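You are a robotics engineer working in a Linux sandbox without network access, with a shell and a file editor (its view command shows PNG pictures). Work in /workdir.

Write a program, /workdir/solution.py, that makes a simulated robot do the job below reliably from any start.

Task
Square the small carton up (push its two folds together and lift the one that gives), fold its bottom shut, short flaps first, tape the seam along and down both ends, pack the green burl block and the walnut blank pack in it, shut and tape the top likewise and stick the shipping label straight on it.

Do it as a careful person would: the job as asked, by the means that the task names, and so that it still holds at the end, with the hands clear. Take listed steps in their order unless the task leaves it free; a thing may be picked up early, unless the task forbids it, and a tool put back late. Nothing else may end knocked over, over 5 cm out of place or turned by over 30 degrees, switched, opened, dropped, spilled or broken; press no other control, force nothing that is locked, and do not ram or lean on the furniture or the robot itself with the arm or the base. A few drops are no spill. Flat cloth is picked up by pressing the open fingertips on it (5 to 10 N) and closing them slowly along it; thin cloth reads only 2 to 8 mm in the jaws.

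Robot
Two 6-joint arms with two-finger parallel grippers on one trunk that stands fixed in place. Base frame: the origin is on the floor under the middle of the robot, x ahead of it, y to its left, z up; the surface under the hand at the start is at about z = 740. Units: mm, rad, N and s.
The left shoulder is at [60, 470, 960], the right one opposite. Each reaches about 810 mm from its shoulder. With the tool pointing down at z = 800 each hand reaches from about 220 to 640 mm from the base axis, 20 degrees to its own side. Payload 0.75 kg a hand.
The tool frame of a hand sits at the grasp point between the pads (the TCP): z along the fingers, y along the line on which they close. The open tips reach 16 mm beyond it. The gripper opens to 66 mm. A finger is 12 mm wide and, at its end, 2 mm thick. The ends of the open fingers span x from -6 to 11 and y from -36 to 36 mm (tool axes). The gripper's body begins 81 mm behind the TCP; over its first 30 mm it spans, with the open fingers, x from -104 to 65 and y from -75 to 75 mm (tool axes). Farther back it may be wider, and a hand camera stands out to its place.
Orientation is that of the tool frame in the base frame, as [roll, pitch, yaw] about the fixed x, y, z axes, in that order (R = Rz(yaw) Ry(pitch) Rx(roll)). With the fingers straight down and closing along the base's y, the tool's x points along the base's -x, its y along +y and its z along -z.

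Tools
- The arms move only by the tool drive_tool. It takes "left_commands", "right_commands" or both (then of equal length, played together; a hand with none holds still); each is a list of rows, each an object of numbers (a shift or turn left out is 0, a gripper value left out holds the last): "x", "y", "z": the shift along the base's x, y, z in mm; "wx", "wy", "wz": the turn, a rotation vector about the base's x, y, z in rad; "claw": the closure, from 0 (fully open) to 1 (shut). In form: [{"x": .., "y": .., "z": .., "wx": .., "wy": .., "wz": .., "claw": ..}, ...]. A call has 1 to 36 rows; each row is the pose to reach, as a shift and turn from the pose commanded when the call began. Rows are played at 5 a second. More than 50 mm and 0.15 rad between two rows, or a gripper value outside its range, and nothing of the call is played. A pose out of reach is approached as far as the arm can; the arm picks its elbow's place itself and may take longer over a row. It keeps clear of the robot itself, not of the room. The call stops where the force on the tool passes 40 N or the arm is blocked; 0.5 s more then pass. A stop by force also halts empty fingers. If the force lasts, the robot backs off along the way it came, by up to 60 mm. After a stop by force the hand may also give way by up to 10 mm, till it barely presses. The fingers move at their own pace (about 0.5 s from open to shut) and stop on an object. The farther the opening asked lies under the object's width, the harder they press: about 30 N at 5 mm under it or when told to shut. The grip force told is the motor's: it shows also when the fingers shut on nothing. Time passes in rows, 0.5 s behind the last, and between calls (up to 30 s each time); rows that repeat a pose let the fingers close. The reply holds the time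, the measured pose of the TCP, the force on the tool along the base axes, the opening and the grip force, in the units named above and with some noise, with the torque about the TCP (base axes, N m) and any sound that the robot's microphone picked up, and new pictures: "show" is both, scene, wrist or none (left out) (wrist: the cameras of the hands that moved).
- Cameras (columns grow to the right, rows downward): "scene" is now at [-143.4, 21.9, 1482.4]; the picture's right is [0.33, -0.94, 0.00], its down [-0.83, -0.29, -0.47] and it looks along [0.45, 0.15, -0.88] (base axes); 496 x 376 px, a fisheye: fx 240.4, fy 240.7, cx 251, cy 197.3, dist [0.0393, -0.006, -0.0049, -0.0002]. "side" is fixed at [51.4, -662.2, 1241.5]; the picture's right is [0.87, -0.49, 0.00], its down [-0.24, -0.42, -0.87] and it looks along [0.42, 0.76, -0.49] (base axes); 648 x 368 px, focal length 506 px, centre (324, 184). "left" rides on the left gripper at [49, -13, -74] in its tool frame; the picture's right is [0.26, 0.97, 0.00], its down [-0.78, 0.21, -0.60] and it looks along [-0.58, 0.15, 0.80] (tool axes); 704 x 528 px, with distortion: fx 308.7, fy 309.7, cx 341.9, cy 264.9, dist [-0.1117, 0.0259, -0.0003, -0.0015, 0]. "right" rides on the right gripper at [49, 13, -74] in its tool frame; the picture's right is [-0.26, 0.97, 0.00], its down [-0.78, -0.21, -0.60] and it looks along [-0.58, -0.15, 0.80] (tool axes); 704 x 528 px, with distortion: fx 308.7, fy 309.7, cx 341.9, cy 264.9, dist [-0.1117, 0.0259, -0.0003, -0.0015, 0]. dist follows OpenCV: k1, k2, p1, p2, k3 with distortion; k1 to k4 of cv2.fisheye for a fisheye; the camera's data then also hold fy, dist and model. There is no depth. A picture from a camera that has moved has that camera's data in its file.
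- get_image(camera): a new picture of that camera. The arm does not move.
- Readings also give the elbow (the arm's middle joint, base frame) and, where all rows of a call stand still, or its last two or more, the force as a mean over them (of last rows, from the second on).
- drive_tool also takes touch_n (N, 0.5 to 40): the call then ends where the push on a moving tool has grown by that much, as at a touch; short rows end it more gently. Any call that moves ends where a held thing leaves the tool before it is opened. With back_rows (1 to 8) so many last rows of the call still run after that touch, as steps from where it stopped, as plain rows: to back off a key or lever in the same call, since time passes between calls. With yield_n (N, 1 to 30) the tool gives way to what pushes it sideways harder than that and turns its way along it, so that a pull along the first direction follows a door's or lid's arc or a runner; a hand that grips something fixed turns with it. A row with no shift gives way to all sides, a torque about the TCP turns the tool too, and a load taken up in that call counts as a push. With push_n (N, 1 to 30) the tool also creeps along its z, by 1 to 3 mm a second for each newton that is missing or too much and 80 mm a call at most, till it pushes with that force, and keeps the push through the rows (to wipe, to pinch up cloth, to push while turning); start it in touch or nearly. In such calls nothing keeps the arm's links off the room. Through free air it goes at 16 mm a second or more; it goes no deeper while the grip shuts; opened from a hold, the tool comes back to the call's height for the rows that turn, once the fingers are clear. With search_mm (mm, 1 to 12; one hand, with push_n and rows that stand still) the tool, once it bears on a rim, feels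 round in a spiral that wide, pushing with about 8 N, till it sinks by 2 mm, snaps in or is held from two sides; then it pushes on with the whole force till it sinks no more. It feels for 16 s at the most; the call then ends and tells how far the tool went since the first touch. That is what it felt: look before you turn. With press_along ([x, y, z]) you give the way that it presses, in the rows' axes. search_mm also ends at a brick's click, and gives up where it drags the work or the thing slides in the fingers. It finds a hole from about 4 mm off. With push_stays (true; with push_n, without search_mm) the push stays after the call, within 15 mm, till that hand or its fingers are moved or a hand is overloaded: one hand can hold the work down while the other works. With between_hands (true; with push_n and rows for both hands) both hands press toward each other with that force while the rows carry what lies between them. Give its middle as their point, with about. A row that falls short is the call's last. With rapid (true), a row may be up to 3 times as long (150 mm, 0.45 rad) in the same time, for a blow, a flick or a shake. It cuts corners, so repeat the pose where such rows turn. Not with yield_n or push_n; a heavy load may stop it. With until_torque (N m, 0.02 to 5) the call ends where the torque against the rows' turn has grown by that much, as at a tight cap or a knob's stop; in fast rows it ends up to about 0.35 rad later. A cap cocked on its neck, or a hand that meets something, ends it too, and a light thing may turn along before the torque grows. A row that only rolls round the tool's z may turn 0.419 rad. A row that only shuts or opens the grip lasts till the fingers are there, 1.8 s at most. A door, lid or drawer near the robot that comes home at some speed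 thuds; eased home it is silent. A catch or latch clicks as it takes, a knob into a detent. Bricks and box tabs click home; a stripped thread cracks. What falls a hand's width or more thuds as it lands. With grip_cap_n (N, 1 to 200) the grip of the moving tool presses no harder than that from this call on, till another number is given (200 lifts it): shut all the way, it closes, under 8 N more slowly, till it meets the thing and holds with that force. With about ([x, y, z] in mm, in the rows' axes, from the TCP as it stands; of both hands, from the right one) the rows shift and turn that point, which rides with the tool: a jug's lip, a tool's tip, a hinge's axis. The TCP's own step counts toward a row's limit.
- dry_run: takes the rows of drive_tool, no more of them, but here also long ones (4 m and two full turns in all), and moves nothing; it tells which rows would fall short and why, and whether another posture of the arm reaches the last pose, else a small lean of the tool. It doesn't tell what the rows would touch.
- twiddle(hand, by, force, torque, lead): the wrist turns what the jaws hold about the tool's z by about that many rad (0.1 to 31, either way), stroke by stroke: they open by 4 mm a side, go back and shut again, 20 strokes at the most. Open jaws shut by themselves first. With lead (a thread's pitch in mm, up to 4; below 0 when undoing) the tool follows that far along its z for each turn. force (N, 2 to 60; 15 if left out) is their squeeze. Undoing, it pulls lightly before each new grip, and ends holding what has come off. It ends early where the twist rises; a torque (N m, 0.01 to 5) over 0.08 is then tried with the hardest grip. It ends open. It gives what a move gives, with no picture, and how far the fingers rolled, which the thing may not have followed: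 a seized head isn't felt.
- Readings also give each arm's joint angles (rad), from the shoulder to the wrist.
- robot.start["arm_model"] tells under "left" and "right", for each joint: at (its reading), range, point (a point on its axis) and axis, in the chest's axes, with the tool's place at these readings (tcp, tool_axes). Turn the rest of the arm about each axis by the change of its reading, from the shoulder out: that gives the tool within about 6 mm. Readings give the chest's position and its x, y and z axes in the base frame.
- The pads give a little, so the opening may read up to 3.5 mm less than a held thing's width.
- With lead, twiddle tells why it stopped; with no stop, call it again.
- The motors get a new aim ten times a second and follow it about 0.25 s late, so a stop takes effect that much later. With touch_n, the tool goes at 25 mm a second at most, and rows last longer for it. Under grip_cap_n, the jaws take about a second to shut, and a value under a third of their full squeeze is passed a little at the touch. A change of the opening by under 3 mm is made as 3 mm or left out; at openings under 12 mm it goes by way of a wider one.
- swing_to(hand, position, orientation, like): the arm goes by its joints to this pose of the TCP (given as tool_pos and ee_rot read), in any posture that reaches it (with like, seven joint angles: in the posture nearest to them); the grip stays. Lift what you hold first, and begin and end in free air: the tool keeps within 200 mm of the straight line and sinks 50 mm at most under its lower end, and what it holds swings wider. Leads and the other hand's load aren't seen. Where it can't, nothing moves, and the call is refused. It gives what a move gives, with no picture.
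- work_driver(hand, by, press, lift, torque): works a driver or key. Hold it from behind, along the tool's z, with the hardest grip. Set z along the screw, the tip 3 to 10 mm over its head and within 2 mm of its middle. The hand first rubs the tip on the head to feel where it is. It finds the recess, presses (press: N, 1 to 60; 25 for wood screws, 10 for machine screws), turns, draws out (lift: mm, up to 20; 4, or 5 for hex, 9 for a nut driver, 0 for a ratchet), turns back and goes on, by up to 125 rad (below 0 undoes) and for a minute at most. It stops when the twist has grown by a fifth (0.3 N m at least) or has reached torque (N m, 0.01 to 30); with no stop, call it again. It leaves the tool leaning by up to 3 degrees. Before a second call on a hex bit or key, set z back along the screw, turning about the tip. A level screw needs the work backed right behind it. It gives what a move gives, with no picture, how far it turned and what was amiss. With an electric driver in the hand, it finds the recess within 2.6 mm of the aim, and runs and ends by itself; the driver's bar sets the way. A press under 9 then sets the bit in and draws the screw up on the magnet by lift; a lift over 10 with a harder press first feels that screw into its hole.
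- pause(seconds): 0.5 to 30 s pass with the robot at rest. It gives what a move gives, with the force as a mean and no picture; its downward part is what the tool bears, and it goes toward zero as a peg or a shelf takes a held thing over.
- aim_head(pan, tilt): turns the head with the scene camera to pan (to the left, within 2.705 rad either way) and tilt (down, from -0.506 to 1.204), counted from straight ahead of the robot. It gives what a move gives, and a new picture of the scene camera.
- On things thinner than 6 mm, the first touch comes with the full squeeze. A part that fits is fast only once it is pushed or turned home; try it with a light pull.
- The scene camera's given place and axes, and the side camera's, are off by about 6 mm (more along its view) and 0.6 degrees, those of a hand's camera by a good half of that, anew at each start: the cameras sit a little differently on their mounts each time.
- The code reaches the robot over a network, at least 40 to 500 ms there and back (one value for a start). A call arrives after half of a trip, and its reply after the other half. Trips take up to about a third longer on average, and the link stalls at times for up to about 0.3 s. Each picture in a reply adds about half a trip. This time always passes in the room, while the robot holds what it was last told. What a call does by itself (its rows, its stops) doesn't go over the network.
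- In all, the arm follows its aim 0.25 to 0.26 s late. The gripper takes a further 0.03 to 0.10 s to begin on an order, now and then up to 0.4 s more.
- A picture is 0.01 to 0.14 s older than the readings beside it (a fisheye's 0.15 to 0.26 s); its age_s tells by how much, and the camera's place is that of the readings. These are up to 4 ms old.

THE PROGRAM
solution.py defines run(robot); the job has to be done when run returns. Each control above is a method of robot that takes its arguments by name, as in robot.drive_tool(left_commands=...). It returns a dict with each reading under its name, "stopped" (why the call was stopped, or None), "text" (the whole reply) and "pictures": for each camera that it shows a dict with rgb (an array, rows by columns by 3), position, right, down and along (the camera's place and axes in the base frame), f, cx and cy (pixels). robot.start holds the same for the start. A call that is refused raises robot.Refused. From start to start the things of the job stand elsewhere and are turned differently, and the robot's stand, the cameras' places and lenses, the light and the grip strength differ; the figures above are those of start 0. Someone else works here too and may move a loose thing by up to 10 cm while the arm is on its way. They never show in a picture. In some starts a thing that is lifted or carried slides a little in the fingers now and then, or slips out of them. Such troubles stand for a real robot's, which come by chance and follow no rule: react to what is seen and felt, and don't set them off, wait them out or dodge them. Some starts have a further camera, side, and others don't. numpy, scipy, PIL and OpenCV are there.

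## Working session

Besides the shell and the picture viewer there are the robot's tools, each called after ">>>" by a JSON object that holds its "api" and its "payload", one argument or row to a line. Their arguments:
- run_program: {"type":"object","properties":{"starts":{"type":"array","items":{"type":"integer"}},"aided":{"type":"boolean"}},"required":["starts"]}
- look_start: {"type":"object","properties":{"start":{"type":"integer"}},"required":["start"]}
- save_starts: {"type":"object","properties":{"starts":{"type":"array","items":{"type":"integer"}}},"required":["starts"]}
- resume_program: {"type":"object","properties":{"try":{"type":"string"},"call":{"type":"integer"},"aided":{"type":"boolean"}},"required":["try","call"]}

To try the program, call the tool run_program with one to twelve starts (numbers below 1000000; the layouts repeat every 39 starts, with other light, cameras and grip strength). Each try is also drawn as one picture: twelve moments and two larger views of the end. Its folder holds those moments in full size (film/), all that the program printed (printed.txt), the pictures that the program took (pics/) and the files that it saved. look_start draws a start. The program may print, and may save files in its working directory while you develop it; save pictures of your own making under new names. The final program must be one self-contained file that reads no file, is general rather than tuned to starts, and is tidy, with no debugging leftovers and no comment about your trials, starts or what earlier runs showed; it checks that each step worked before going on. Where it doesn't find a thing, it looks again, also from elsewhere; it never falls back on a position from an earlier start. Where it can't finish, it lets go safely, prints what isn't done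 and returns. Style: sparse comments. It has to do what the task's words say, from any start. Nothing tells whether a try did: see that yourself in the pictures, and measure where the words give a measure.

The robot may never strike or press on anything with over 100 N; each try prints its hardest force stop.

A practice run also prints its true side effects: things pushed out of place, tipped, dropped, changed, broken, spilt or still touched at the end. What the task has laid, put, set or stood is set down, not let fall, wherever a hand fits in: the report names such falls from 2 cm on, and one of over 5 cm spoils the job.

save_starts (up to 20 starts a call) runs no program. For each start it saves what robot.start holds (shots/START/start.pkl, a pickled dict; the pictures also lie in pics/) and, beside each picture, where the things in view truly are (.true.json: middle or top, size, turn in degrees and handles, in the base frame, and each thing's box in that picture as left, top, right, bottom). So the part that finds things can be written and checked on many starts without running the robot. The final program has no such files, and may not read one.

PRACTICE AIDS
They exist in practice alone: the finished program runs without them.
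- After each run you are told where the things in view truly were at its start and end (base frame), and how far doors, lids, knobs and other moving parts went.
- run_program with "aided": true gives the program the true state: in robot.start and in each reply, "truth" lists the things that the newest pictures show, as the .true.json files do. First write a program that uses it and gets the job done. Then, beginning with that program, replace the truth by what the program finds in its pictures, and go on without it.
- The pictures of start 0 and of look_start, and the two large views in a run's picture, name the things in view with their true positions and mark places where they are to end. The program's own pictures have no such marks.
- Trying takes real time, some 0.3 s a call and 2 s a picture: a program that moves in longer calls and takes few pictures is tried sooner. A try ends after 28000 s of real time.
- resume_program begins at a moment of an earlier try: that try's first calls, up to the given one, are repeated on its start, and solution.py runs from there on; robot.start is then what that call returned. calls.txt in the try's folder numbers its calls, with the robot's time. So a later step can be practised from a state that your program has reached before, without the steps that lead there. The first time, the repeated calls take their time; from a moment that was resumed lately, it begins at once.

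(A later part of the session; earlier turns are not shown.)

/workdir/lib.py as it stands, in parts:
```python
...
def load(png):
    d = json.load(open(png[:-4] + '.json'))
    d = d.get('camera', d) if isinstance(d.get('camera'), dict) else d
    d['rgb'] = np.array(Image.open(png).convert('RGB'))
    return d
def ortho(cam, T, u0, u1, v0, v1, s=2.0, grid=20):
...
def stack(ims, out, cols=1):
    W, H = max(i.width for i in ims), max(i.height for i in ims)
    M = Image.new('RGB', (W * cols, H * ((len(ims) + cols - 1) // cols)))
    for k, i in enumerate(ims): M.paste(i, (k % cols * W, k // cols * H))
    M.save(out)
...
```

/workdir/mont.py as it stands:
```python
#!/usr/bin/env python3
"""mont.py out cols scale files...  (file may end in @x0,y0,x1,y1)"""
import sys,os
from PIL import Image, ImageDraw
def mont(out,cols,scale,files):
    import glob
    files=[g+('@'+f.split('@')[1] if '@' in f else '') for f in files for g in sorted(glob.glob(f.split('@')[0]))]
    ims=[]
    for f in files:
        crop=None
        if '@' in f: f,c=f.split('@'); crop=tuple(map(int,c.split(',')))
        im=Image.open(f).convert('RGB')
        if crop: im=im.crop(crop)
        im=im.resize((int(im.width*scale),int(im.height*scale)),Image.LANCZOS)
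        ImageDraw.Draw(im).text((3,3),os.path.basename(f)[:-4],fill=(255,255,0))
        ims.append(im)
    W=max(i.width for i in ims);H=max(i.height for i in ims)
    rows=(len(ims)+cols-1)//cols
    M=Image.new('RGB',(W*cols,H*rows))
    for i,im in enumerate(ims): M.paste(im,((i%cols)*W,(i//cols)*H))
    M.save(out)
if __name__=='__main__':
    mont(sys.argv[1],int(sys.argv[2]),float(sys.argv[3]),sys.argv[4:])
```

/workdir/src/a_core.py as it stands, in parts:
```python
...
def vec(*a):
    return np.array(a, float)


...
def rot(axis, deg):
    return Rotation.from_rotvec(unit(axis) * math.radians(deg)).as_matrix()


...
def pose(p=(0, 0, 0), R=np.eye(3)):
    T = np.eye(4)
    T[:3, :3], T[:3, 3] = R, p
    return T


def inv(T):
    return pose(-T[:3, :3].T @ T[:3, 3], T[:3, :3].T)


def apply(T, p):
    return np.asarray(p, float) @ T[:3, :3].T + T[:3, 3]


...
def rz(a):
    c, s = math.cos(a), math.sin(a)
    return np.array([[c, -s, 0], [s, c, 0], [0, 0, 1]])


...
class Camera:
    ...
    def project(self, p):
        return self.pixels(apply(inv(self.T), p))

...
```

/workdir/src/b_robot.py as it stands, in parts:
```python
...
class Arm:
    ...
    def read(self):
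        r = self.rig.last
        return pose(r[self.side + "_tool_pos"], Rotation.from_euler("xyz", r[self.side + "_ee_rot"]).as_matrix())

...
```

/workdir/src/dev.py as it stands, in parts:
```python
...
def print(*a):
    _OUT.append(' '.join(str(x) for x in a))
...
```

```bash
cd /workdir && cat q3.py; python3 q3.py; echo rc $?; tail -22 lib.py | head -8
```

```text
from lib import *
acc=[]
for s in range(39):
    d=load(f'shots/{s}/pics/000_scene.png'); cam=Camera(d)
    st=pickle.load(open(f'shots/{s}/start.pkl','rb'))
    if s<39: print(s,[v for k,v in st.items() if 'head' in k],np.round(d['position']),'mean %.0f'%cam.rgb[cam.rgb.sum(2)>20].mean(), 'carton',cam.rgb[tuple(cam.project(vec(400,-150,745)).astype(int)[::-1])], list(st['pictures']))
    im=np.array(ortho(cam,pose((0,0,820),rot(Z,-90)),-800,800,-500,400,s=1.0,grid=0)).astype(float)
    im[im.sum(2)<15]=np.nan; acc.append(im/np.nanmedian(im[50:120,600:1000])*120)
m=np.nan_to_num(np.nanmedian(acc,0)); Image.fromarray(np.clip(m*1.5,0,255).astype(np.uint8)).save('v/a.png')
rc 137
def stack(ims, out, cols=1):
    W, H = max(i.width for i in ims), max(i.height for i in ims)
    M = Image.new('RGB', (W * cols, H * ((len(ims) + cols - 1) // cols)))
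    for k, i in enumerate(ims): M.paste(i, (k % cols * W, k // cols * H))
    M.save(out)
def corners(t):
    s=np.array(t['size'])/2
    return apply(pose(t['centre'],rot(Z,t['yaw'])),[s*(a,b,c) for a in (1,-1) for b in (1,-1) for c in (1,-1)])bash:  9339 Killed                     python3 q3.py
```

```bash
cd /workdir && free -m | head -2; cat > q3.py <<'E'
from lib import *
acc=0;n=0
for s in range(39):
    d=load(f'shots/{s}/pics/000_scene.png'); cam=Camera(d)
    st=pickle.load(open(f'shots/{s}/start.pkl','rb'))
    if s<24: print(s,st['head pan, tilt'],np.round(d['position']),'mean %.0f'%cam.rgb[cam.rgb.sum(2)>20].mean(), 'carton',cam.rgb[tuple(cam.project(vec(400,-150,745)).astype(int)[::-1])], len(st['pictures']))
    im=np.array(ortho(cam,pose((0,0,820),rot(Z,-90)),-800,800,-400,400,s=1.0,grid=0)).astype(np.float32)
    ok=im.sum(2,keepdims=True)>15; acc=acc+im*ok; n=n+ok
Image.fromarray(np.clip(acc/np.maximum(n,1)*1.8,0,255).astype(np.uint8)).save('v/a.png')
E
python3 q3.py
```

```text
               total        used        free      shared  buff/cache   available
Mem:            3984         226        3860          13          42        3758
0 [0.333, 1.079] [-143.   22. 1482.] mean 100 carton [169 141  92] 4
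1 [-0.497, 0.976] [-142.  -36. 1490.] mean 119 carton [191 170 115] 4
2 [-0.173, 0.607] [-115.  -16. 1521.] mean 114 carton [176 143  86] 4
3 [0.079, 0.567] [-113.    7. 1525.] mean 110 carton [177 139  85] 4
4 [0.08, 0.932] [-130.    6. 1493.] mean 117 carton [201 175 120] 4
5 [0.154, 0.429] [-110.   15. 1538.] mean 114 carton [152 126  82] 4
6 [-0.15, 1.183] [-148.   -9. 1476.] mean 101 carton [165 139  91] 4
7 [0.024, 0.895] [-128.    2. 1496.] mean 163 carton [255 216 136] 4
8 [-0.447, 1.201] [-155.  -25. 1475.] mean 128 carton [197 167 110] 4
9 [-0.482, 0.752] [-130.  -40. 1508.] mean 101 carton [151 130  85] 4
10 [0.321, 1.04] [-140.   22. 1485.] mean 105 carton [182 157 106] 4
11 [-0.138, 0.853] [-126.  -11. 1499.] mean 83 carton [131 111  73] 4
12 [-0.148, 0.791] [-123.  -13. 1504.] mean 105 carton [159 132  87] 4
13 [-0.117, 0.841] [-125.  -10. 1500.] mean 105 carton [170 142  89] 4
14 [0.295, 0.532] [-116.   28. 1528.] mean 98 carton [135 121  80] 4
15 [0.41, 0.878] [-133.   32. 1497.] mean 104 carton [156 147 103] 4
16 [0.319, 0.489] [-116.   30. 1532.] mean 118 carton [180 153  95] 4
17 [-0.283, 1.147] [-147.  -18. 1478.] mean 97 carton [181 157 102] 4
18 [0.003, 0.572] [-113.    0. 1524.] mean 98 carton [135 117  81] 4
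19 [0.159, 0.728] [-120.   14. 1510.] mean 93 carton [151 137  86] 4
20 [0.33, 0.946] [-135.   25. 1492.] mean 100 carton [157 141  99] 4
21 [-0.297, 0.742] [-123.  -26. 1509.] mean 100 carton [167 136  85] 4
22 [-0.319, 0.862] [-130.  -26. 1498.] mean 98 carton [159 139  88] 4
23 [-0.428, 1.11] [-148.  -27. 1480.] mean 119 carton [192 158  99] 4
```

View /workdir/v/a.png

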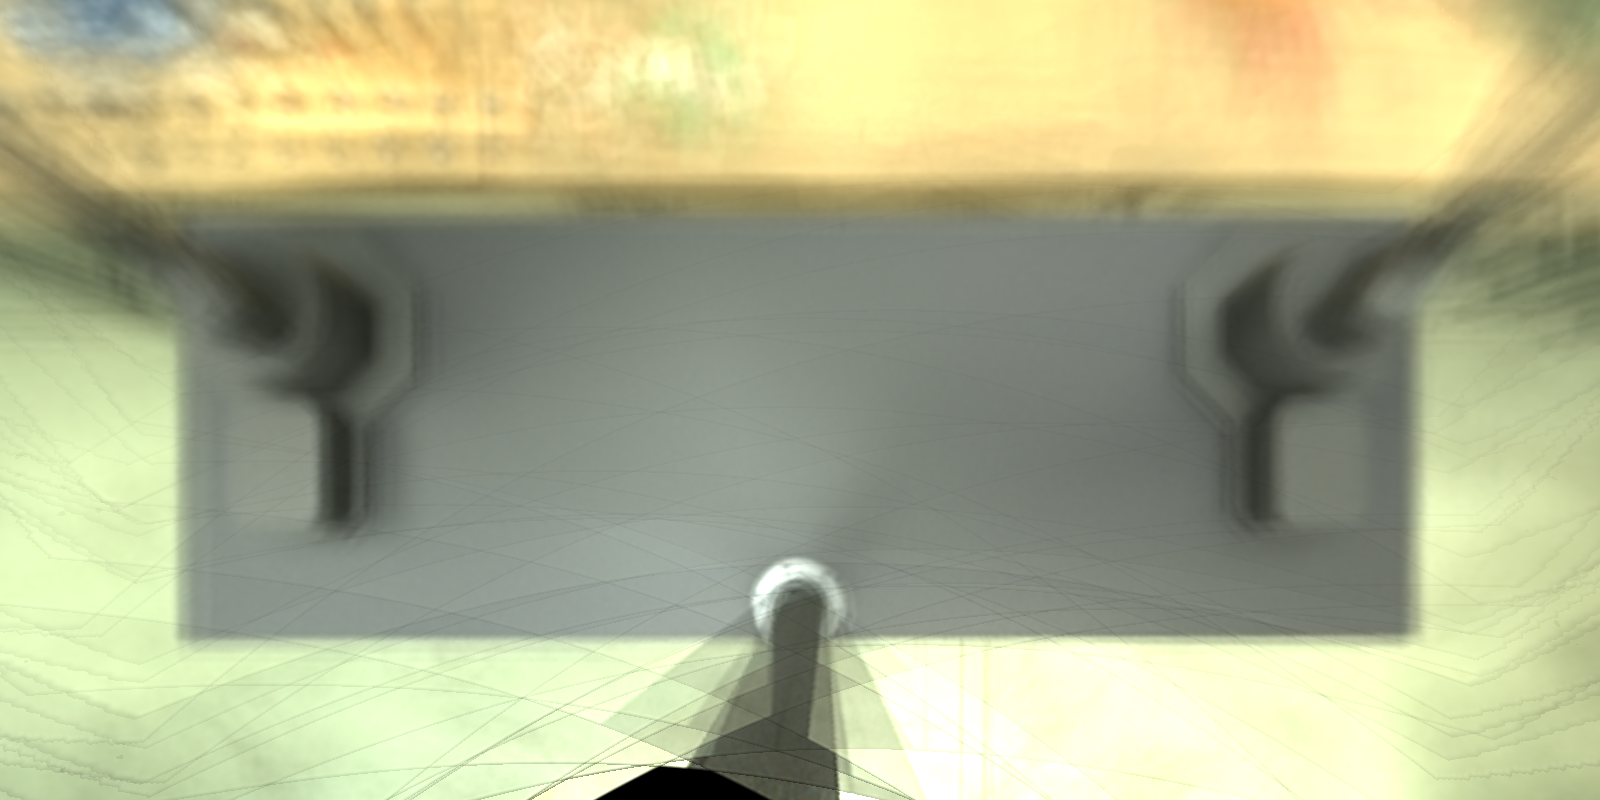

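```bash
cd /workdir && ls runs/057*/pics | grep png | tr '\n' ' '; ls runs/0[45]*/pics/*right.png | tr '\n' ' '; cat > crop.py <<'E'
import sys
from lib import *
# crop.py out cols half scale x,y,z files...
out,cols,half,sc=sys.argv[1],int(sys.argv[2]),int(sys.argv[3]),float(sys.argv[4]); p=vec(*map(float,sys.argv[5].split(',')))
ims=[]
for f in [g for a in sys.argv[6:] for g in sorted(glob.glob(a))]:
    c=Camera(load(f)); u,v=c.project(p).astype(int); k=1 if c.fisheye else 2
    im=Image.fromarray(c.rgb).crop((u-half*k,v-half*k*3//4,u+half*k,v+half*k*3//4)).resize((int(2*half*sc),int(1.5*half*sc)),Image.BICUBIC)
    ImageDraw.Draw(im).text((3,3),f.split('/')[1][:12]+' '+f.split('/')[-1][:-4],fill=(255,255,0)); ims.append(im)
stack(ims,out,cols)
E
python3 crop.py v/a.png 3 70 4 400,-120,960 "runs/057*/pics/1[4-6][0-4]*scene.png" "runs/057*/pics/1[56][79]*scene.png"
```

```text
185_side.png 187_scene.png 188_side.png 190_scene.png 193_scene.png 195_scene.png 197_scene.png 198_left.png 200_scene.png 202_scene.png 203_left.png 204_side.png 209_scene.png 210_side.png 212_scene.png 215_scene.png 216_side.png 218_scene.png 219_side.png runs/049_start32/pics/166_right.png runs/049_start32/pics/172_right.png runs/050_start32/pics/175_right.png runs/050_start32/pics/179_right.png runs/051_start32/pics/176_right.png runs/051_start32/pics/180_right.png runs/051_start32/pics/199_right.png runs/052_start32/pics/201_right.png runs/056_start32/pics/137_right.png runs/059_start32/pics/263_right.png runs/059_start32/pics/266_right.png Traceback (most recent call last):
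  File "/workdir/crop.py", line 10, in <module>
    stack(ims,out,cols)
    ~~~~~^^^^^^^^^^^^^^
  File "/workdir/lib.py", line 25, in stack
    W, H = max(i.width for i in ims), max(i.height for i in ims)
           ~~~^^^^^^^^^^^^^^^^^^^^^^
ValueError: max() iterable argument is empty
```

View /workdir/v/a.png

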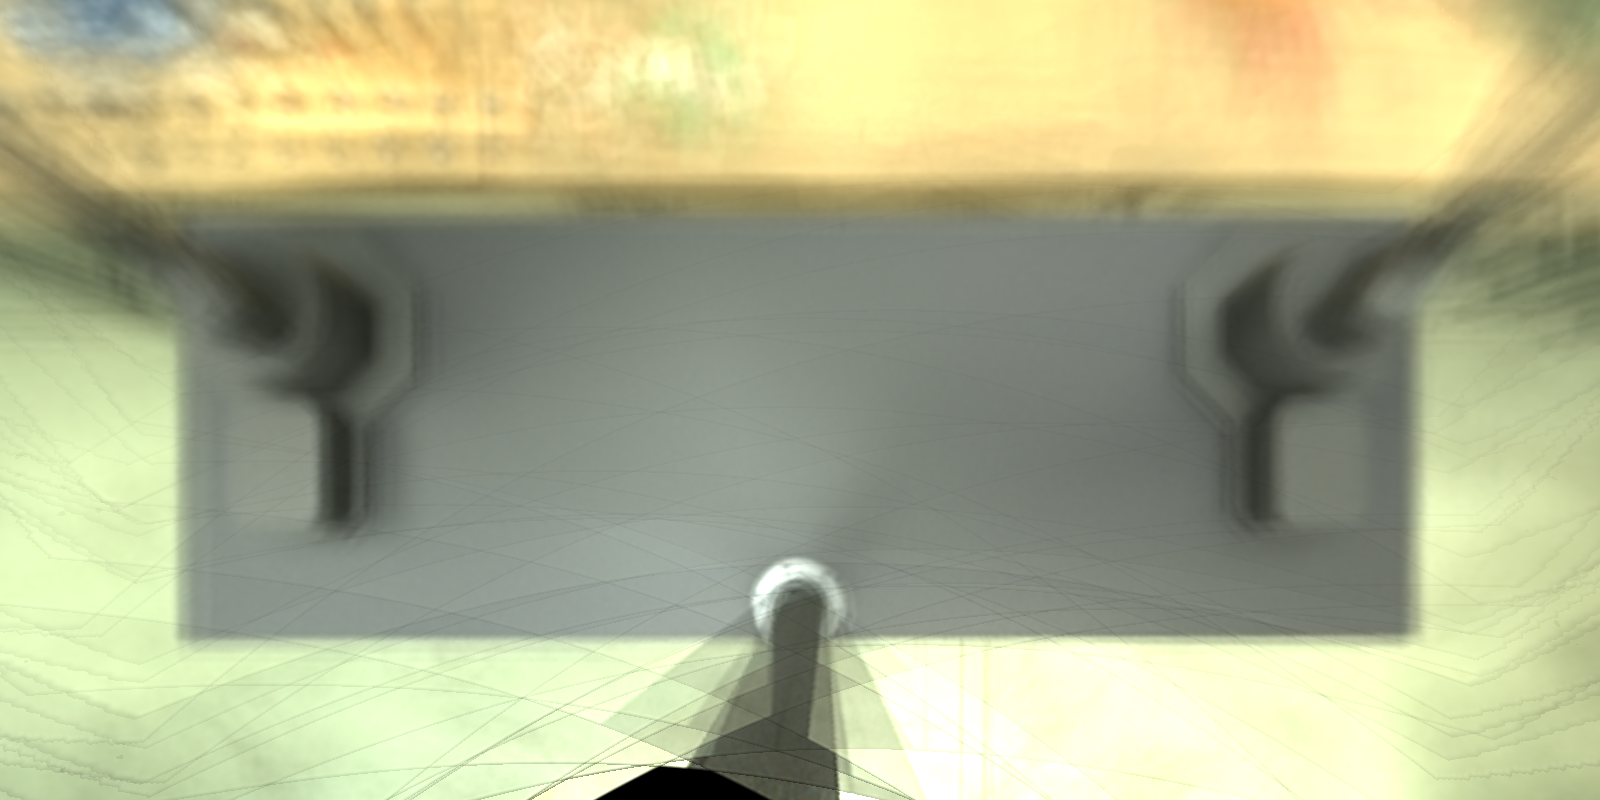

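```bash
cd /workdir && rm v/a.png; python3 crop.py v/b.png 3 70 3.6 400,-120,960 "runs/057*/pics/18*scene.png" "runs/057*/pics/19[37]*scene.png" "runs/057*/pics/20[2]*scene.png" "runs/057*/pics/21[28]*scene.png" && python3 mont.py v/c.png 3 0.715 "runs/056*/pics/137_right.png" "runs/059*/pics/26*right.png" && python3 -c "
from lib import *
a,b=Image.open('v/b.png'),Image.open('v/c.png'); M=Image.new('RGB',(a.width,a.height+b.height)); M.paste(a,(0,0)); M.paste(b,(0,a.height)); M.save('v/a.png')"
```

```text
(no output)
```

View /workdir/v/a.png

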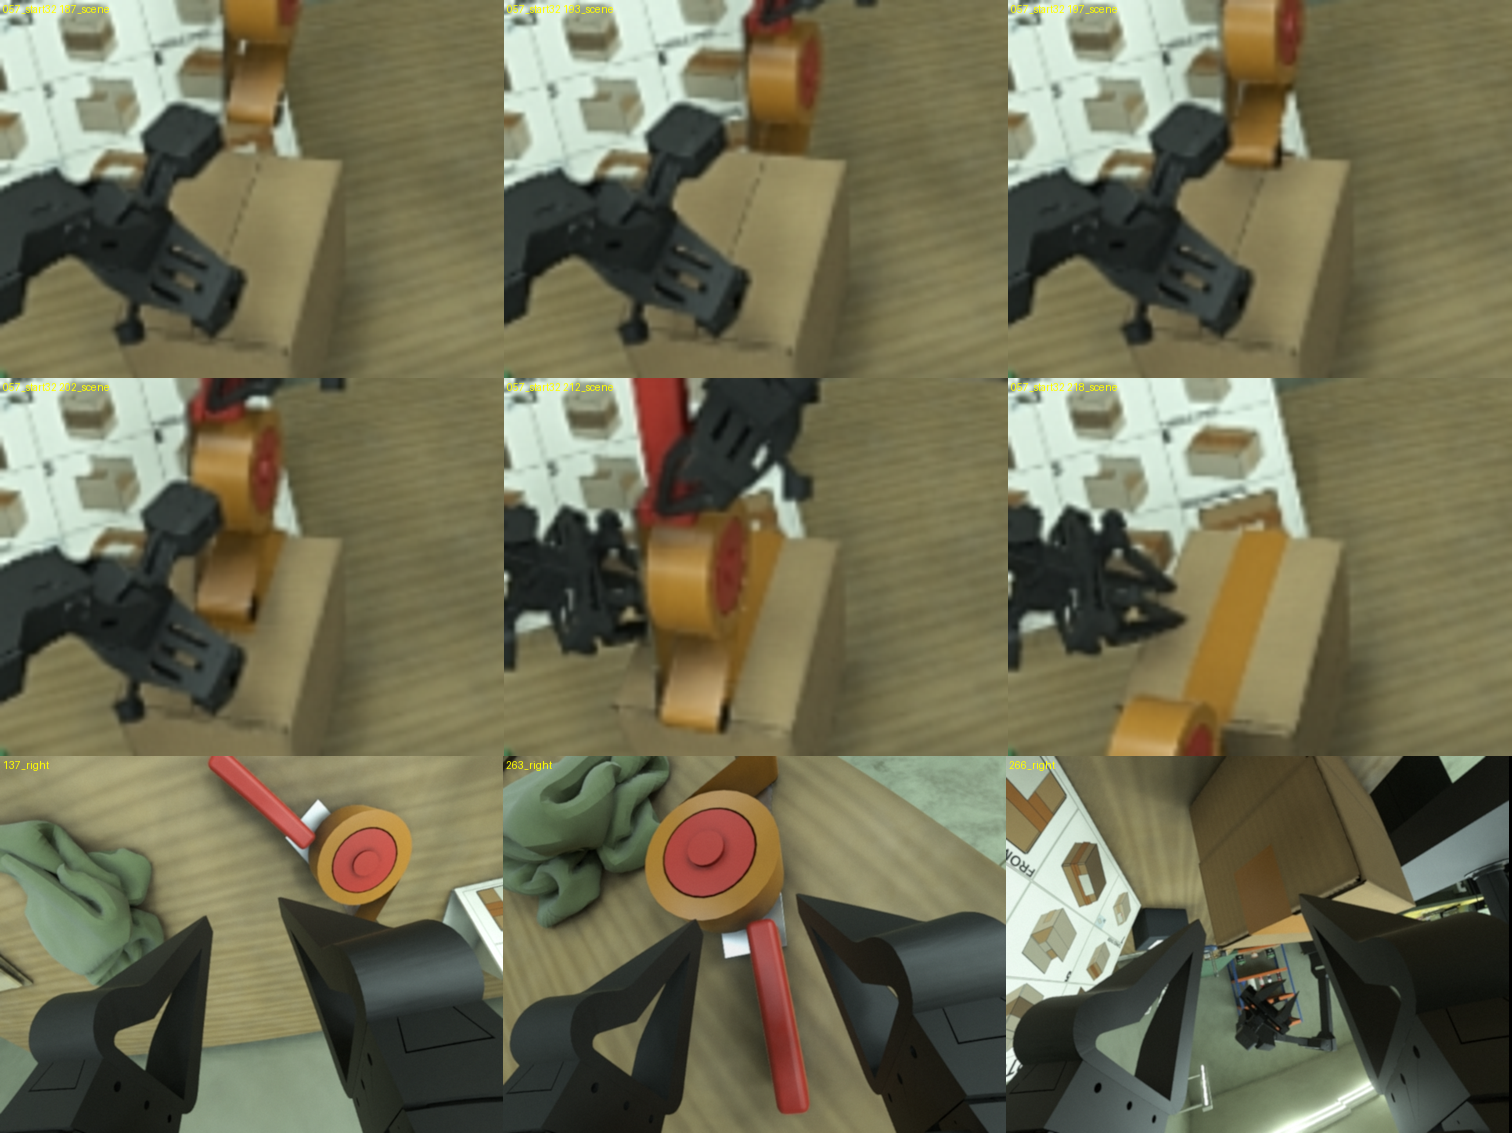

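```bash
cd /workdir
cat > src/d1_fit.py <<'E'


STEP = 0.5
CORNERS = np.array([(a, b, c) for a in (-1, 1) for b in (-1, 1) for c in (-1, 1)], float)


def pieces(a, b, n):
    p = np.linspace(a, b, n + 1)
    return np.stack([p[:-1], p[1:]], 1)


def outline(points, counts):
    """Short pieces along a closed polygon; a side with a count of 0 is left out."""
    return np.vstack([pieces(a, b, n) for a, b, n in zip(points, np.roll(points, -1, 0), counts) if n])


def rectangle(T, hx, hy, counts, z=0.0):
    return outline(apply(T, [(-hx, -hy, z), (hx, -hy, z), (hx, hy, z), (-hx, hy, z)]), counts)


def circle(T, centre, r, n):
    a = np.linspace(0, 2 * math.pi, n, endpoint=False)
    return outline(apply(T, np.column_stack([np.cos(a), np.sin(a), 0 * a]) * r * (1 + 3.3 / n ** 2) + centre), [1] * n)


def placed(x, y, z, yaw):
    return pose((x, y, z), rz(math.radians(yaw)))


def heading(T):
    return math.degrees(math.atan2(T[1, 0], T[0, 0]))


def screened(eye, points, solids):
    """Which points lie behind one of the boxes, each a pose and half sizes."""
    out = np.zeros(len(points), bool)
    for T, half in solids:
        o, p = apply(inv(T), eye), apply(inv(T), points)
        d = p - o + 1e-9
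        a, b = (-half - o) / d, (half - o) / d
        enter, leave = np.minimum(a, b).max(1), np.maximum(a, b).min(1)
        out |= (enter < leave) & (enter < 1 - 4 / np.linalg.norm(d, axis=1))
    return out


class View(Camera):
    """A picture in which models are fitted by their edges."""

    def __init__(self, picture, mount=np.eye(4)):
        super().__init__(picture)
        self.T = self.T @ mount
        self.image = np.log(self.rgb.astype(np.float32) + 10)
        self.hidden = np.zeros(self.rgb.shape[:2], np.float32)

    def sample(self, image, px, border=0):
        flat = px.reshape(len(px), -1, 2).astype(np.float32)
        out = cv2.remap(image, flat, None, cv2.INTER_LINEAR, borderMode=cv2.BORDER_CONSTANT, borderValue=(border,) * 3)
        return out.reshape(px.shape[:-1] + image.shape[2:])

    def responses(self, ends, reach, strength):
        """For each piece, how much of an edge the picture shows at offsets across it (0 to 1), and where it is hidden."""
        along = ends[:, 1] - ends[:, 0]
        normal = along[:, ::-1] * (1, -1) / (np.linalg.norm(along, axis=1, keepdims=True) + 1e-9)
        offsets = np.arange(-reach - 1, reach + 1 + STEP, STEP)
        px = ends[:, :1, None] + np.linspace(0.06, 0.94, 8)[:, None, None] * along[:, None, None] + offsets[:, None] * normal[:, None, None]
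        colour = self.sample(self.image, px).mean(1)
        g = strength(colour[:, :-4], colour[:, 4:])
        hidden = ndimage.maximum_filter1d(self.sample(self.hidden, px, 1).max(1), 5, axis=1)[:, 2:-2] > 0.3
        return g ** 2 / (ndimage.maximum_filter1d(g, 9, axis=1) ** 2 + 1), hidden, normal

    def fit(self, model, guess, spread, strength, rounds=3, start=None):
        """The parameters near guess at which the model's edges lie on the picture's, and the share of them found.

        model gives pieces of edges (in space, or seen by a camera of its own), their weights and boxes that may hide them."""
        guess, spread = np.array(guess, float), np.array(spread, float)
        x, rng = np.array(guess if start is None else start, float), np.random.default_rng(0)
        for k in range(rounds):
            edges, weights, solids = model(x)
            use = (weights > 0) & ~screened(self.T[:3, 3], edges.mean(1), solids)
            ends = self.project(edges[use])
            slopes = np.stack([self.project(model(x + d)[0][use].mean(1)) - self.project(edges[use].mean(1)) for d in np.diag(spread / 20)], -1) * 20
            width = 0.4 ** k
            reach = int(np.clip(np.percentile(np.linalg.norm(slopes, axis=(1, 2)), 90) * 2.2 * width + 3, 4, 40))
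            response, hidden, normal = self.responses(ends, reach, strength)
            slopes = np.einsum("ni,nij->nj", normal, slopes)
            weight = weights[use] * np.clip(np.linalg.norm(ends[:, 1] - ends[:, 0], axis=1) / 6, 0, 1)
            table = np.where(hidden, 0.3, response) * weight[:, None]
            step = search(table, slopes / STEP, (x - guess) / spread, width, rng)
            x = x + step * spread
        at = np.arange(len(table)), np.clip(np.rint(slopes @ step / STEP + reach / STEP).astype(int), 0, table.shape[1] - 1)
        shown = weight * ~hidden[at]
        return x, float(ndimage.maximum_filter1d(response, 3, axis=1)[at] @ shown / (shown.sum() + 2))


def search(table, slopes, offset, width, rng):
    """The step that moves all rows of the table onto their highest values, found by narrowing down random tries."""
    n, size = table.shape
    mean, root = np.zeros(len(offset)), np.eye(len(offset)) * width * 1.2
    rows = np.arange(n) * size
    for _ in range(14):
        tries = mean + rng.standard_normal((1200, len(mean))) @ root.T
        blur = np.median(np.linalg.norm(slopes @ root, axis=1)) * 0.25
        smooth = ndimage.gaussian_filter1d(ndimage.maximum_filter1d(table, 1 + 2 * int(blur / 2), axis=1), max(blur / 2, 0.6), axis=1).ravel()
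        d = np.clip(tries @ slopes.T + size // 2, 0, size - 1.001)
        i = d.astype(int)
        score = (smooth[rows + i] * (1 + i - d) + smooth[rows + i + 1] * (d - i)).sum(1) - 0.25 * ((tries + offset) ** 2).sum(1)
        best = tries[np.argsort(score)[-90:]]
        mean, root = best.mean(0), np.linalg.cholesky(np.cov(best.T).reshape(root.shape) + 0.12 * root @ root.T)
    return mean


def any_edge(a, b):
    d = b - a
    light = d.mean(-1, keepdims=True)
    return np.sqrt(light[..., 0] ** 2 + 3 * ((d - light) ** 2).sum(-1)) / 0.045
E
cat > q4.py <<'E'
from lib import *
exec(open('src/d1_fit.py').read())
import time
R=[]
for s in range(39):
    d=load(f'shots/{s}/pics/000_scene.png'); v=View(d)
    v.hidden=(ndimage.minimum_filter(v.rgb.max(2),5)<12).astype(np.float32)
    def model(g):
        x0,x1,y0,y1=g
        e=outline(np.array([(x0,y0,833),(x1,y0,833),(x1,y1,833),(x0,y1,833)]),(10,30,10,30))
        m=e.mean(1); w=~((m[:,0]>20)&(np.abs(m[:,1])>430))
        return e,w*1.0,[]
    t=time.time()
    x,q=v.fit(model,(-236,179,-605,605),(10,10,10,10),lambda a,b:np.maximum((b-a).mean(-1),0)/0.15)
    x2,q2=v.fit(model,(-236,179,-605,605),(10,10,10,10),lambda a,b:np.maximum((a-b).mean(-1),0)/0.15)
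    if s<12: print(s,x,'%.2f'%q,x2,'%.2f'%q2,'%.2f'%(time.time()-t), 'tilt %.2f'%math.asin(-d['along'][2]))
    R.append(np.r_[x if q>q2 else x2,math.asin(-d['along'][2])])
R=np.array(R); print(R.mean(0),R.std(0)); k=R[:,4]>0.95; print(k.sum(),R[k].mean(0),R[k].std(0))
E
python3 q4.py
```

```text
0 [-242.1  182.5 -609.8  609.3] 0.21 [-233.2  212.1 -597.9  597.9] 0.83 0.07 tilt 1.08
1 [-234.4  187.4 -607.2  604.8] 0.07 [-242.7  175.6 -593.8  605. ] 0.86 0.08 tilt 0.98
2 [-236.   184.  -611.9  605. ] 0.35 [-236.   180.7 -602.9  605. ] 0.29 0.07 tilt 0.61
3 [-236.   196.3 -605.   607.1] 0.10 [-236.   179.  -605.   617.7] 0.76 0.07 tilt 0.57
4 [-249.   182.3 -605.   600.8] 0.34 [-242.2  213.7 -605.1  609.6] 0.87 0.07 tilt 0.93
5 [-236.  184. -605.  605.] 0.09 [-236.   184.2 -605.   605. ] 0.52 0.07 tilt 0.43
6 [-233.1  173.9 -600.4  602. ] 0.21 [-238.7  202.5 -611.9  603.2] 0.79 0.07 tilt 1.18
7 [-239.3  184.4 -607.3  600.6] 0.05 [-244.6  172.5 -596.   611.4] 0.79 0.07 tilt 0.90
8 [-240.4  182.6 -609.6  612.3] 0.22 [-234.5  211.  -598.   602.6] 0.86 0.07 tilt 1.20
9 [-244.5  169.3 -602.2  605. ] 0.12 [-251.5  168.8 -590.3  605. ] 0.54 0.07 tilt 0.75
10 [-242.6  210.8 -605.   605. ] 0.13 [-234.4  182.5 -595.5  609.5] 0.79 0.07 tilt 1.04
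11 [-239.1  187.4 -598.5  606.3] 0.34 [-228.   220.5 -609.3  592.1] 0.87 0.07 tilt 0.85
[-238.9  192.9 -604.2  606.3    0.9] [ 6.3 17.   6.9  7.1  0.2]
13 [-238.   195.6 -605.1  608.6    1.1] [ 4.  14.4  7.4  5.1  0.1]
```

```bash
cd /workdir && rm -f v/a.png; cat > q5.py <<'E'
from lib import *
ims=[]
for s in (0,4,6,8,11,17,10,5):
    cam=Camera(load(f'shots/{s}/pics/000_scene.png'))
    ims.append(ortho(cam,pose((0,0,833),rot(Z,-90)),-680,680,140,250,s=1.2,grid=0))
stack(ims,'v/a.png',1)
E
python3 q5.py
```

```text
(no output)
```

View /workdir/v/a.png

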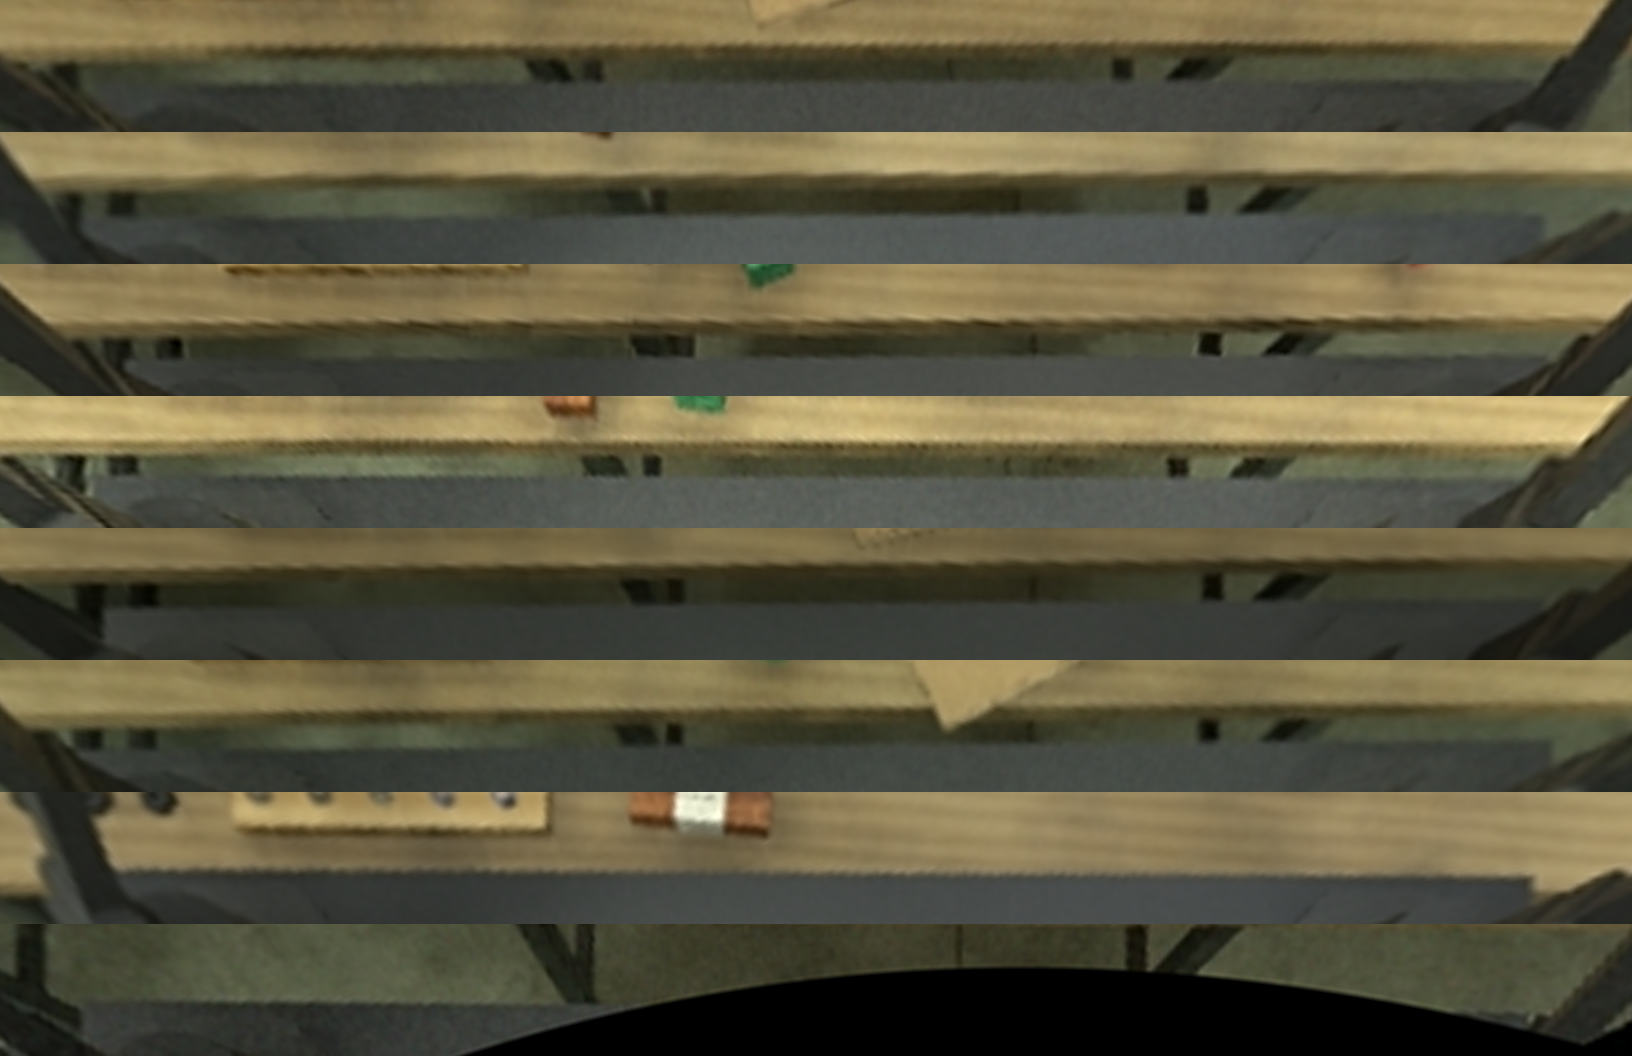

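```bash
cd /workdir && python3 - <<'E'
s=open('src/d1_fit.py').read()
a=s.index('    def responses'); b=s.index('    def fit(')
s=s[:a]+'''    def responses(self, ends, reach, gate):
        """For each piece, how much of an edge the picture shows at offsets across it (0 to 1), and where it is hidden."""
        along = ends[:, 1] - ends[:, 0]
        normal = along[:, ::-1] * (1, -1) / (np.linalg.norm(along, axis=1, keepdims=True) + 1e-9)
        offsets = np.arange(-reach - 2, reach + 2 + STEP, STEP)
        px = ends[:, :1, None] + np.linspace(0.06, 0.94, 8)[:, None, None] * along[:, None, None] + offsets[:, None] * normal[:, None, None]
        colour = self.sample(self.image, px).mean(1)
        a, b = colour[:, 2:-6], colour[:, 6:-2]
        rise = np.linalg.norm(b - a, axis=2) + 1e-3
        d = np.log((b + 0.05) / (a + 0.05))
        contrast = np.sqrt(d.mean(2) ** 2 + 9 * d.var(2)) * gate(colour[:, :-8], colour[:, 8:]) / 0.045
        contrast = ndimage.maximum_filter1d(contrast, 3, axis=1) ** 2
        hidden = ndimage.maximum_filter1d(self.sample(self.hidden, px, 1).max(1), 5, axis=1)[:, 4:-4] > 0.3
        return (rise / ndimage.maximum_filter1d(rise, 9, axis=1)) ** 2 * contrast / (contrast + 1), hidden, normal

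'''+s[b:]
s=s.replace('strength','gate').replace("self.image = np.log(self.rgb.astype(np.float32) + 10)","self.image = self.rgb.astype(np.float32) / 160")
s=s[:s.index('def any_edge')]+'''def tint(colour):
    """Red and blue against green, whatever the brightness."""
    c = np.log(colour + 0.05)
    return np.stack([c[..., 0] - c[..., 1], c[..., 2] - c[..., 1]], -1)


def like(colour, wanted, width):
    return np.exp(-0.5 * ((tint(colour) - wanted) ** 2).sum(-1) / width ** 2)
'''
open('src/d1_fit.py','w').write(s)
E
cat > q4.py <<'E'
from lib import *
exec(open('src/d1_fit.py').read())
R=[]
for s in range(39):
    d=load(f'shots/{s}/pics/000_scene.png'); v=View(d)
    if -d['along'][2]<math.sin(0.8): continue
    v.hidden=(ndimage.minimum_filter(v.rgb.max(2),5)<12).astype(np.float32)
    def model(g):
        x0,x1,y0,y1=g
        e=outline(np.array([(x0,y0,833),(x1,y0,833),(x1,y1,833),(x0,y1,833)]),(10,30,10,30))
        m=e.mean(1); w=~((m[:,0]>20)&(np.abs(m[:,1])>430))
        return e,w*1.0,[]
    c=np.median(v.sample(v.image,v.project(pieces((100,-300,833),(100,300,833),30))).reshape(-1,3),0); g=tint(c)
    def gate(a,b):
        return np.exp(-(np.log(b.mean(-1)/c.mean()+1e-3)/0.5)**4)*like(b,g,0.07)*np.clip((tint(b)-tint(a))[...,1]/0.06,0,1)
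    x,q=v.fit(model,(-236,179,-605,605),(10,10,10,10),gate)
    print(s,x,'%.2f'%q, 'tilt %.2f'%math.asin(-d['along'][2]))
    R.append(np.r_[x,math.asin(-d['along'][2])])
R=np.array(R); print(R.mean(0),R.std(0)); k=R[:,4]>0.95; print(k.sum(),R[k].mean(0),R[k].std(0))
E
python3 q4.py
```

```text
0 [-233.3  182.4 -599.   598. ] 0.90 tilt 1.08
1 [-242.8  175.7 -593.9  605. ] 0.95 tilt 0.98
4 [-242.3  180.7 -607.2  611.6] 0.93 tilt 0.93
6 [-238.8  172.3 -611.9  576.6] 0.92 tilt 1.18
7 [-244.6  173.6 -596.1  611.6] 0.93 tilt 0.90
8 [-234.5  182.6 -598.1  602.6] 0.92 tilt 1.20
10 [-234.5  182.5 -595.5  609.5] 0.92 tilt 1.04
11 [-228.2  187.3 -609.4  592.9] 0.92 tilt 0.85
13 [-247.5  165.8 -600.7  611.7] 0.85 tilt 0.84
15 [-250.5  173.9 -605.   598.3] 0.92 tilt 0.88
17 [-246.7  179.  -614.3  612.2] 0.89 tilt 1.15
20 [-259.1  160.6 -609.7  607.3] 0.94 tilt 0.95
22 [-234.3  192.3 -607.3  605.3] 0.90 tilt 0.86
23 [-234.6  187.6 -607.3  612.3] 0.62 tilt 1.11
24 [-236.   188.  -609.7  612.1] 0.93 tilt 1.14
25 [-244.2  177.3 -614.   598.2] 0.91 tilt 0.88
26 [-233.3  183.9 -609.3  595. ] 0.94 tilt 0.94
28 [-241.2  174.  -589.5  602.7] 0.93 tilt 0.87
29 [-233.3  189.2 -600.5  614.2] 0.91 tilt 1.01
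30 [-236.   174.  -604.3  611.5] 0.73 tilt 0.82
31 [-237.6  187.4 -612.1  611.8] 0.94 tilt 0.95
33 [-239.1  187.3 -617.2  616.2] 0.92 tilt 1.01
34 [-237.5  187.3 -593.6  618.5] 0.94 tilt 0.93
36 [-241.5  179.  -607.3  609.4] 0.95 tilt 1.00
38 [-240.3  182.3 -600.4  607.5] 0.69 tilt 1.01
[-239.7  180.2 -604.5  606.1    1. ] [6.6 7.6 7.3 8.9 0.1]
13 [-237.9  182.7 -605.2  606.7    1.1] [3.9 5.  7.4 9.9 0.1]
```

```bash
cd /workdir && cat > q6.py <<'E'
from lib import *
exec(open('src/d1_fit.py').read())
np.set_printoptions(precision=2)
S={}
for s in range(39):
    d=load(f'shots/{s}/pics/000_scene.png'); v=View(d)
    T={t['name']:t for t in json.load(open(f'shots/{s}/pics/000_scene.true.json'))['things']}
    g=np.stack(np.meshgrid(np.arange(310,540,8.),np.arange(-700,200,8.),[740.]),-1).reshape(-1,1,3)
    wood=np.median(v.sample(v.image,v.project(g))[:,0],0)
    im=v.image/wood
    S.setdefault('wood',[]).append(np.r_[tint(wood),wood.mean()])
    t=tint(im)
    def add(n,m):
        if m.sum()>5: S.setdefault(n,[]).append(np.r_[np.median(t[m],0),np.median(im[m].mean(1)),m.sum()])
    def near(p,r):
        u=v.project(np.array(p,float)); yy,xx=np.mgrid[:376,:496]; return np.hypot(xx-u[0],yy-u[1])<r
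    br=im.mean(2)
    er=lambda m: ndimage.binary_erosion(m)
    add('green',er(near(T['green burl block']['centre'],22)&(t[...,0]<-0.5)))
    add('walnut',er(near(T['walnut blank pack']['centre'],22)&(t[...,0]>0.15)))
    add('band',near(np.array(T['green burl block']['centre'])+(0,0,17),6)&(br>1.3))
    add('label',near(T['shipping label']['centre'],14)&(br>1.3))
    add('feeder',er(near(T['shipping label']['centre'],22)&(br<0.8)&(t[...,1]>0.15)))
    if 'small carton' in T:
        c=np.array(T['small carton']['centre'])
        add('carton',near(c,14))
        add('red',er(near(c+(0,-420,20),55)&(t[...,0]>0.55)))
        add('orange',er(near(c+(0,-420,20),55)&(t[...,0]<0.5)&(t[...,1]<-0.25)&(br>0.4)))
    add('platform',near((140,0,833),8)&(br>0.1))
for n,a in S.items():
    a=np.array(a); print('%-8s'%n,len(a),'med',np.median(a,0),'min',a.min(0),'max',a.max(0))
E
python3 q6.py
```

```text
wood     39 med [ 0.13 -0.39  0.78] min [ 0.04 -0.45  0.59] max [ 0.28 -0.29  1.23]
green    39 med [ -0.75  -0.03   0.84 152.  ] min [ -0.79  -0.05   0.75 119.  ] max [ -0.68  -0.01   0.95 186.  ]
walnut   39 med [  0.23  -0.11   0.7  137.  ] min [ 0.2  -0.13  0.63 94.  ] max [  0.25  -0.06   0.78 178.  ]
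band     39 med [-0.15  0.27  1.79 92.  ] min [-0.19  0.23  1.38 63.  ] max [ -0.13   0.43   1.96 109.  ]
label    39 med [ -0.16   0.34   1.91 314.  ] min [-0.2   0.28  1.39 70.  ] max [ -0.12   0.44   2.16 398.  ]
feeder   39 med [ -0.2    0.3    0.41 318.  ] min [ -0.24   0.24   0.3  149.  ] max [ -0.16   0.32   0.59 639.  ]
carton   37 med [  0.01  -0.01   1.1  617.  ] min [ -0.01  -0.02   1.   611.  ] max [  0.03   0.02   1.14 622.  ]
red      37 med [  0.83   0.13   0.76 232.  ] min [  0.75   0.08   0.64 160.  ] max [  0.87   0.19   0.82 310.  ]
orange   37 med [  0.26  -0.57   0.6  251.  ] min [  0.23  -0.74   0.54 176.  ] max [  0.28  -0.5    0.68 306.  ]
platform 38 med [ -0.18   0.32   0.59 201.  ] min [-0.21  0.31  0.54  7.  ] max [ -0.15   0.33   0.69 208.  ]
```

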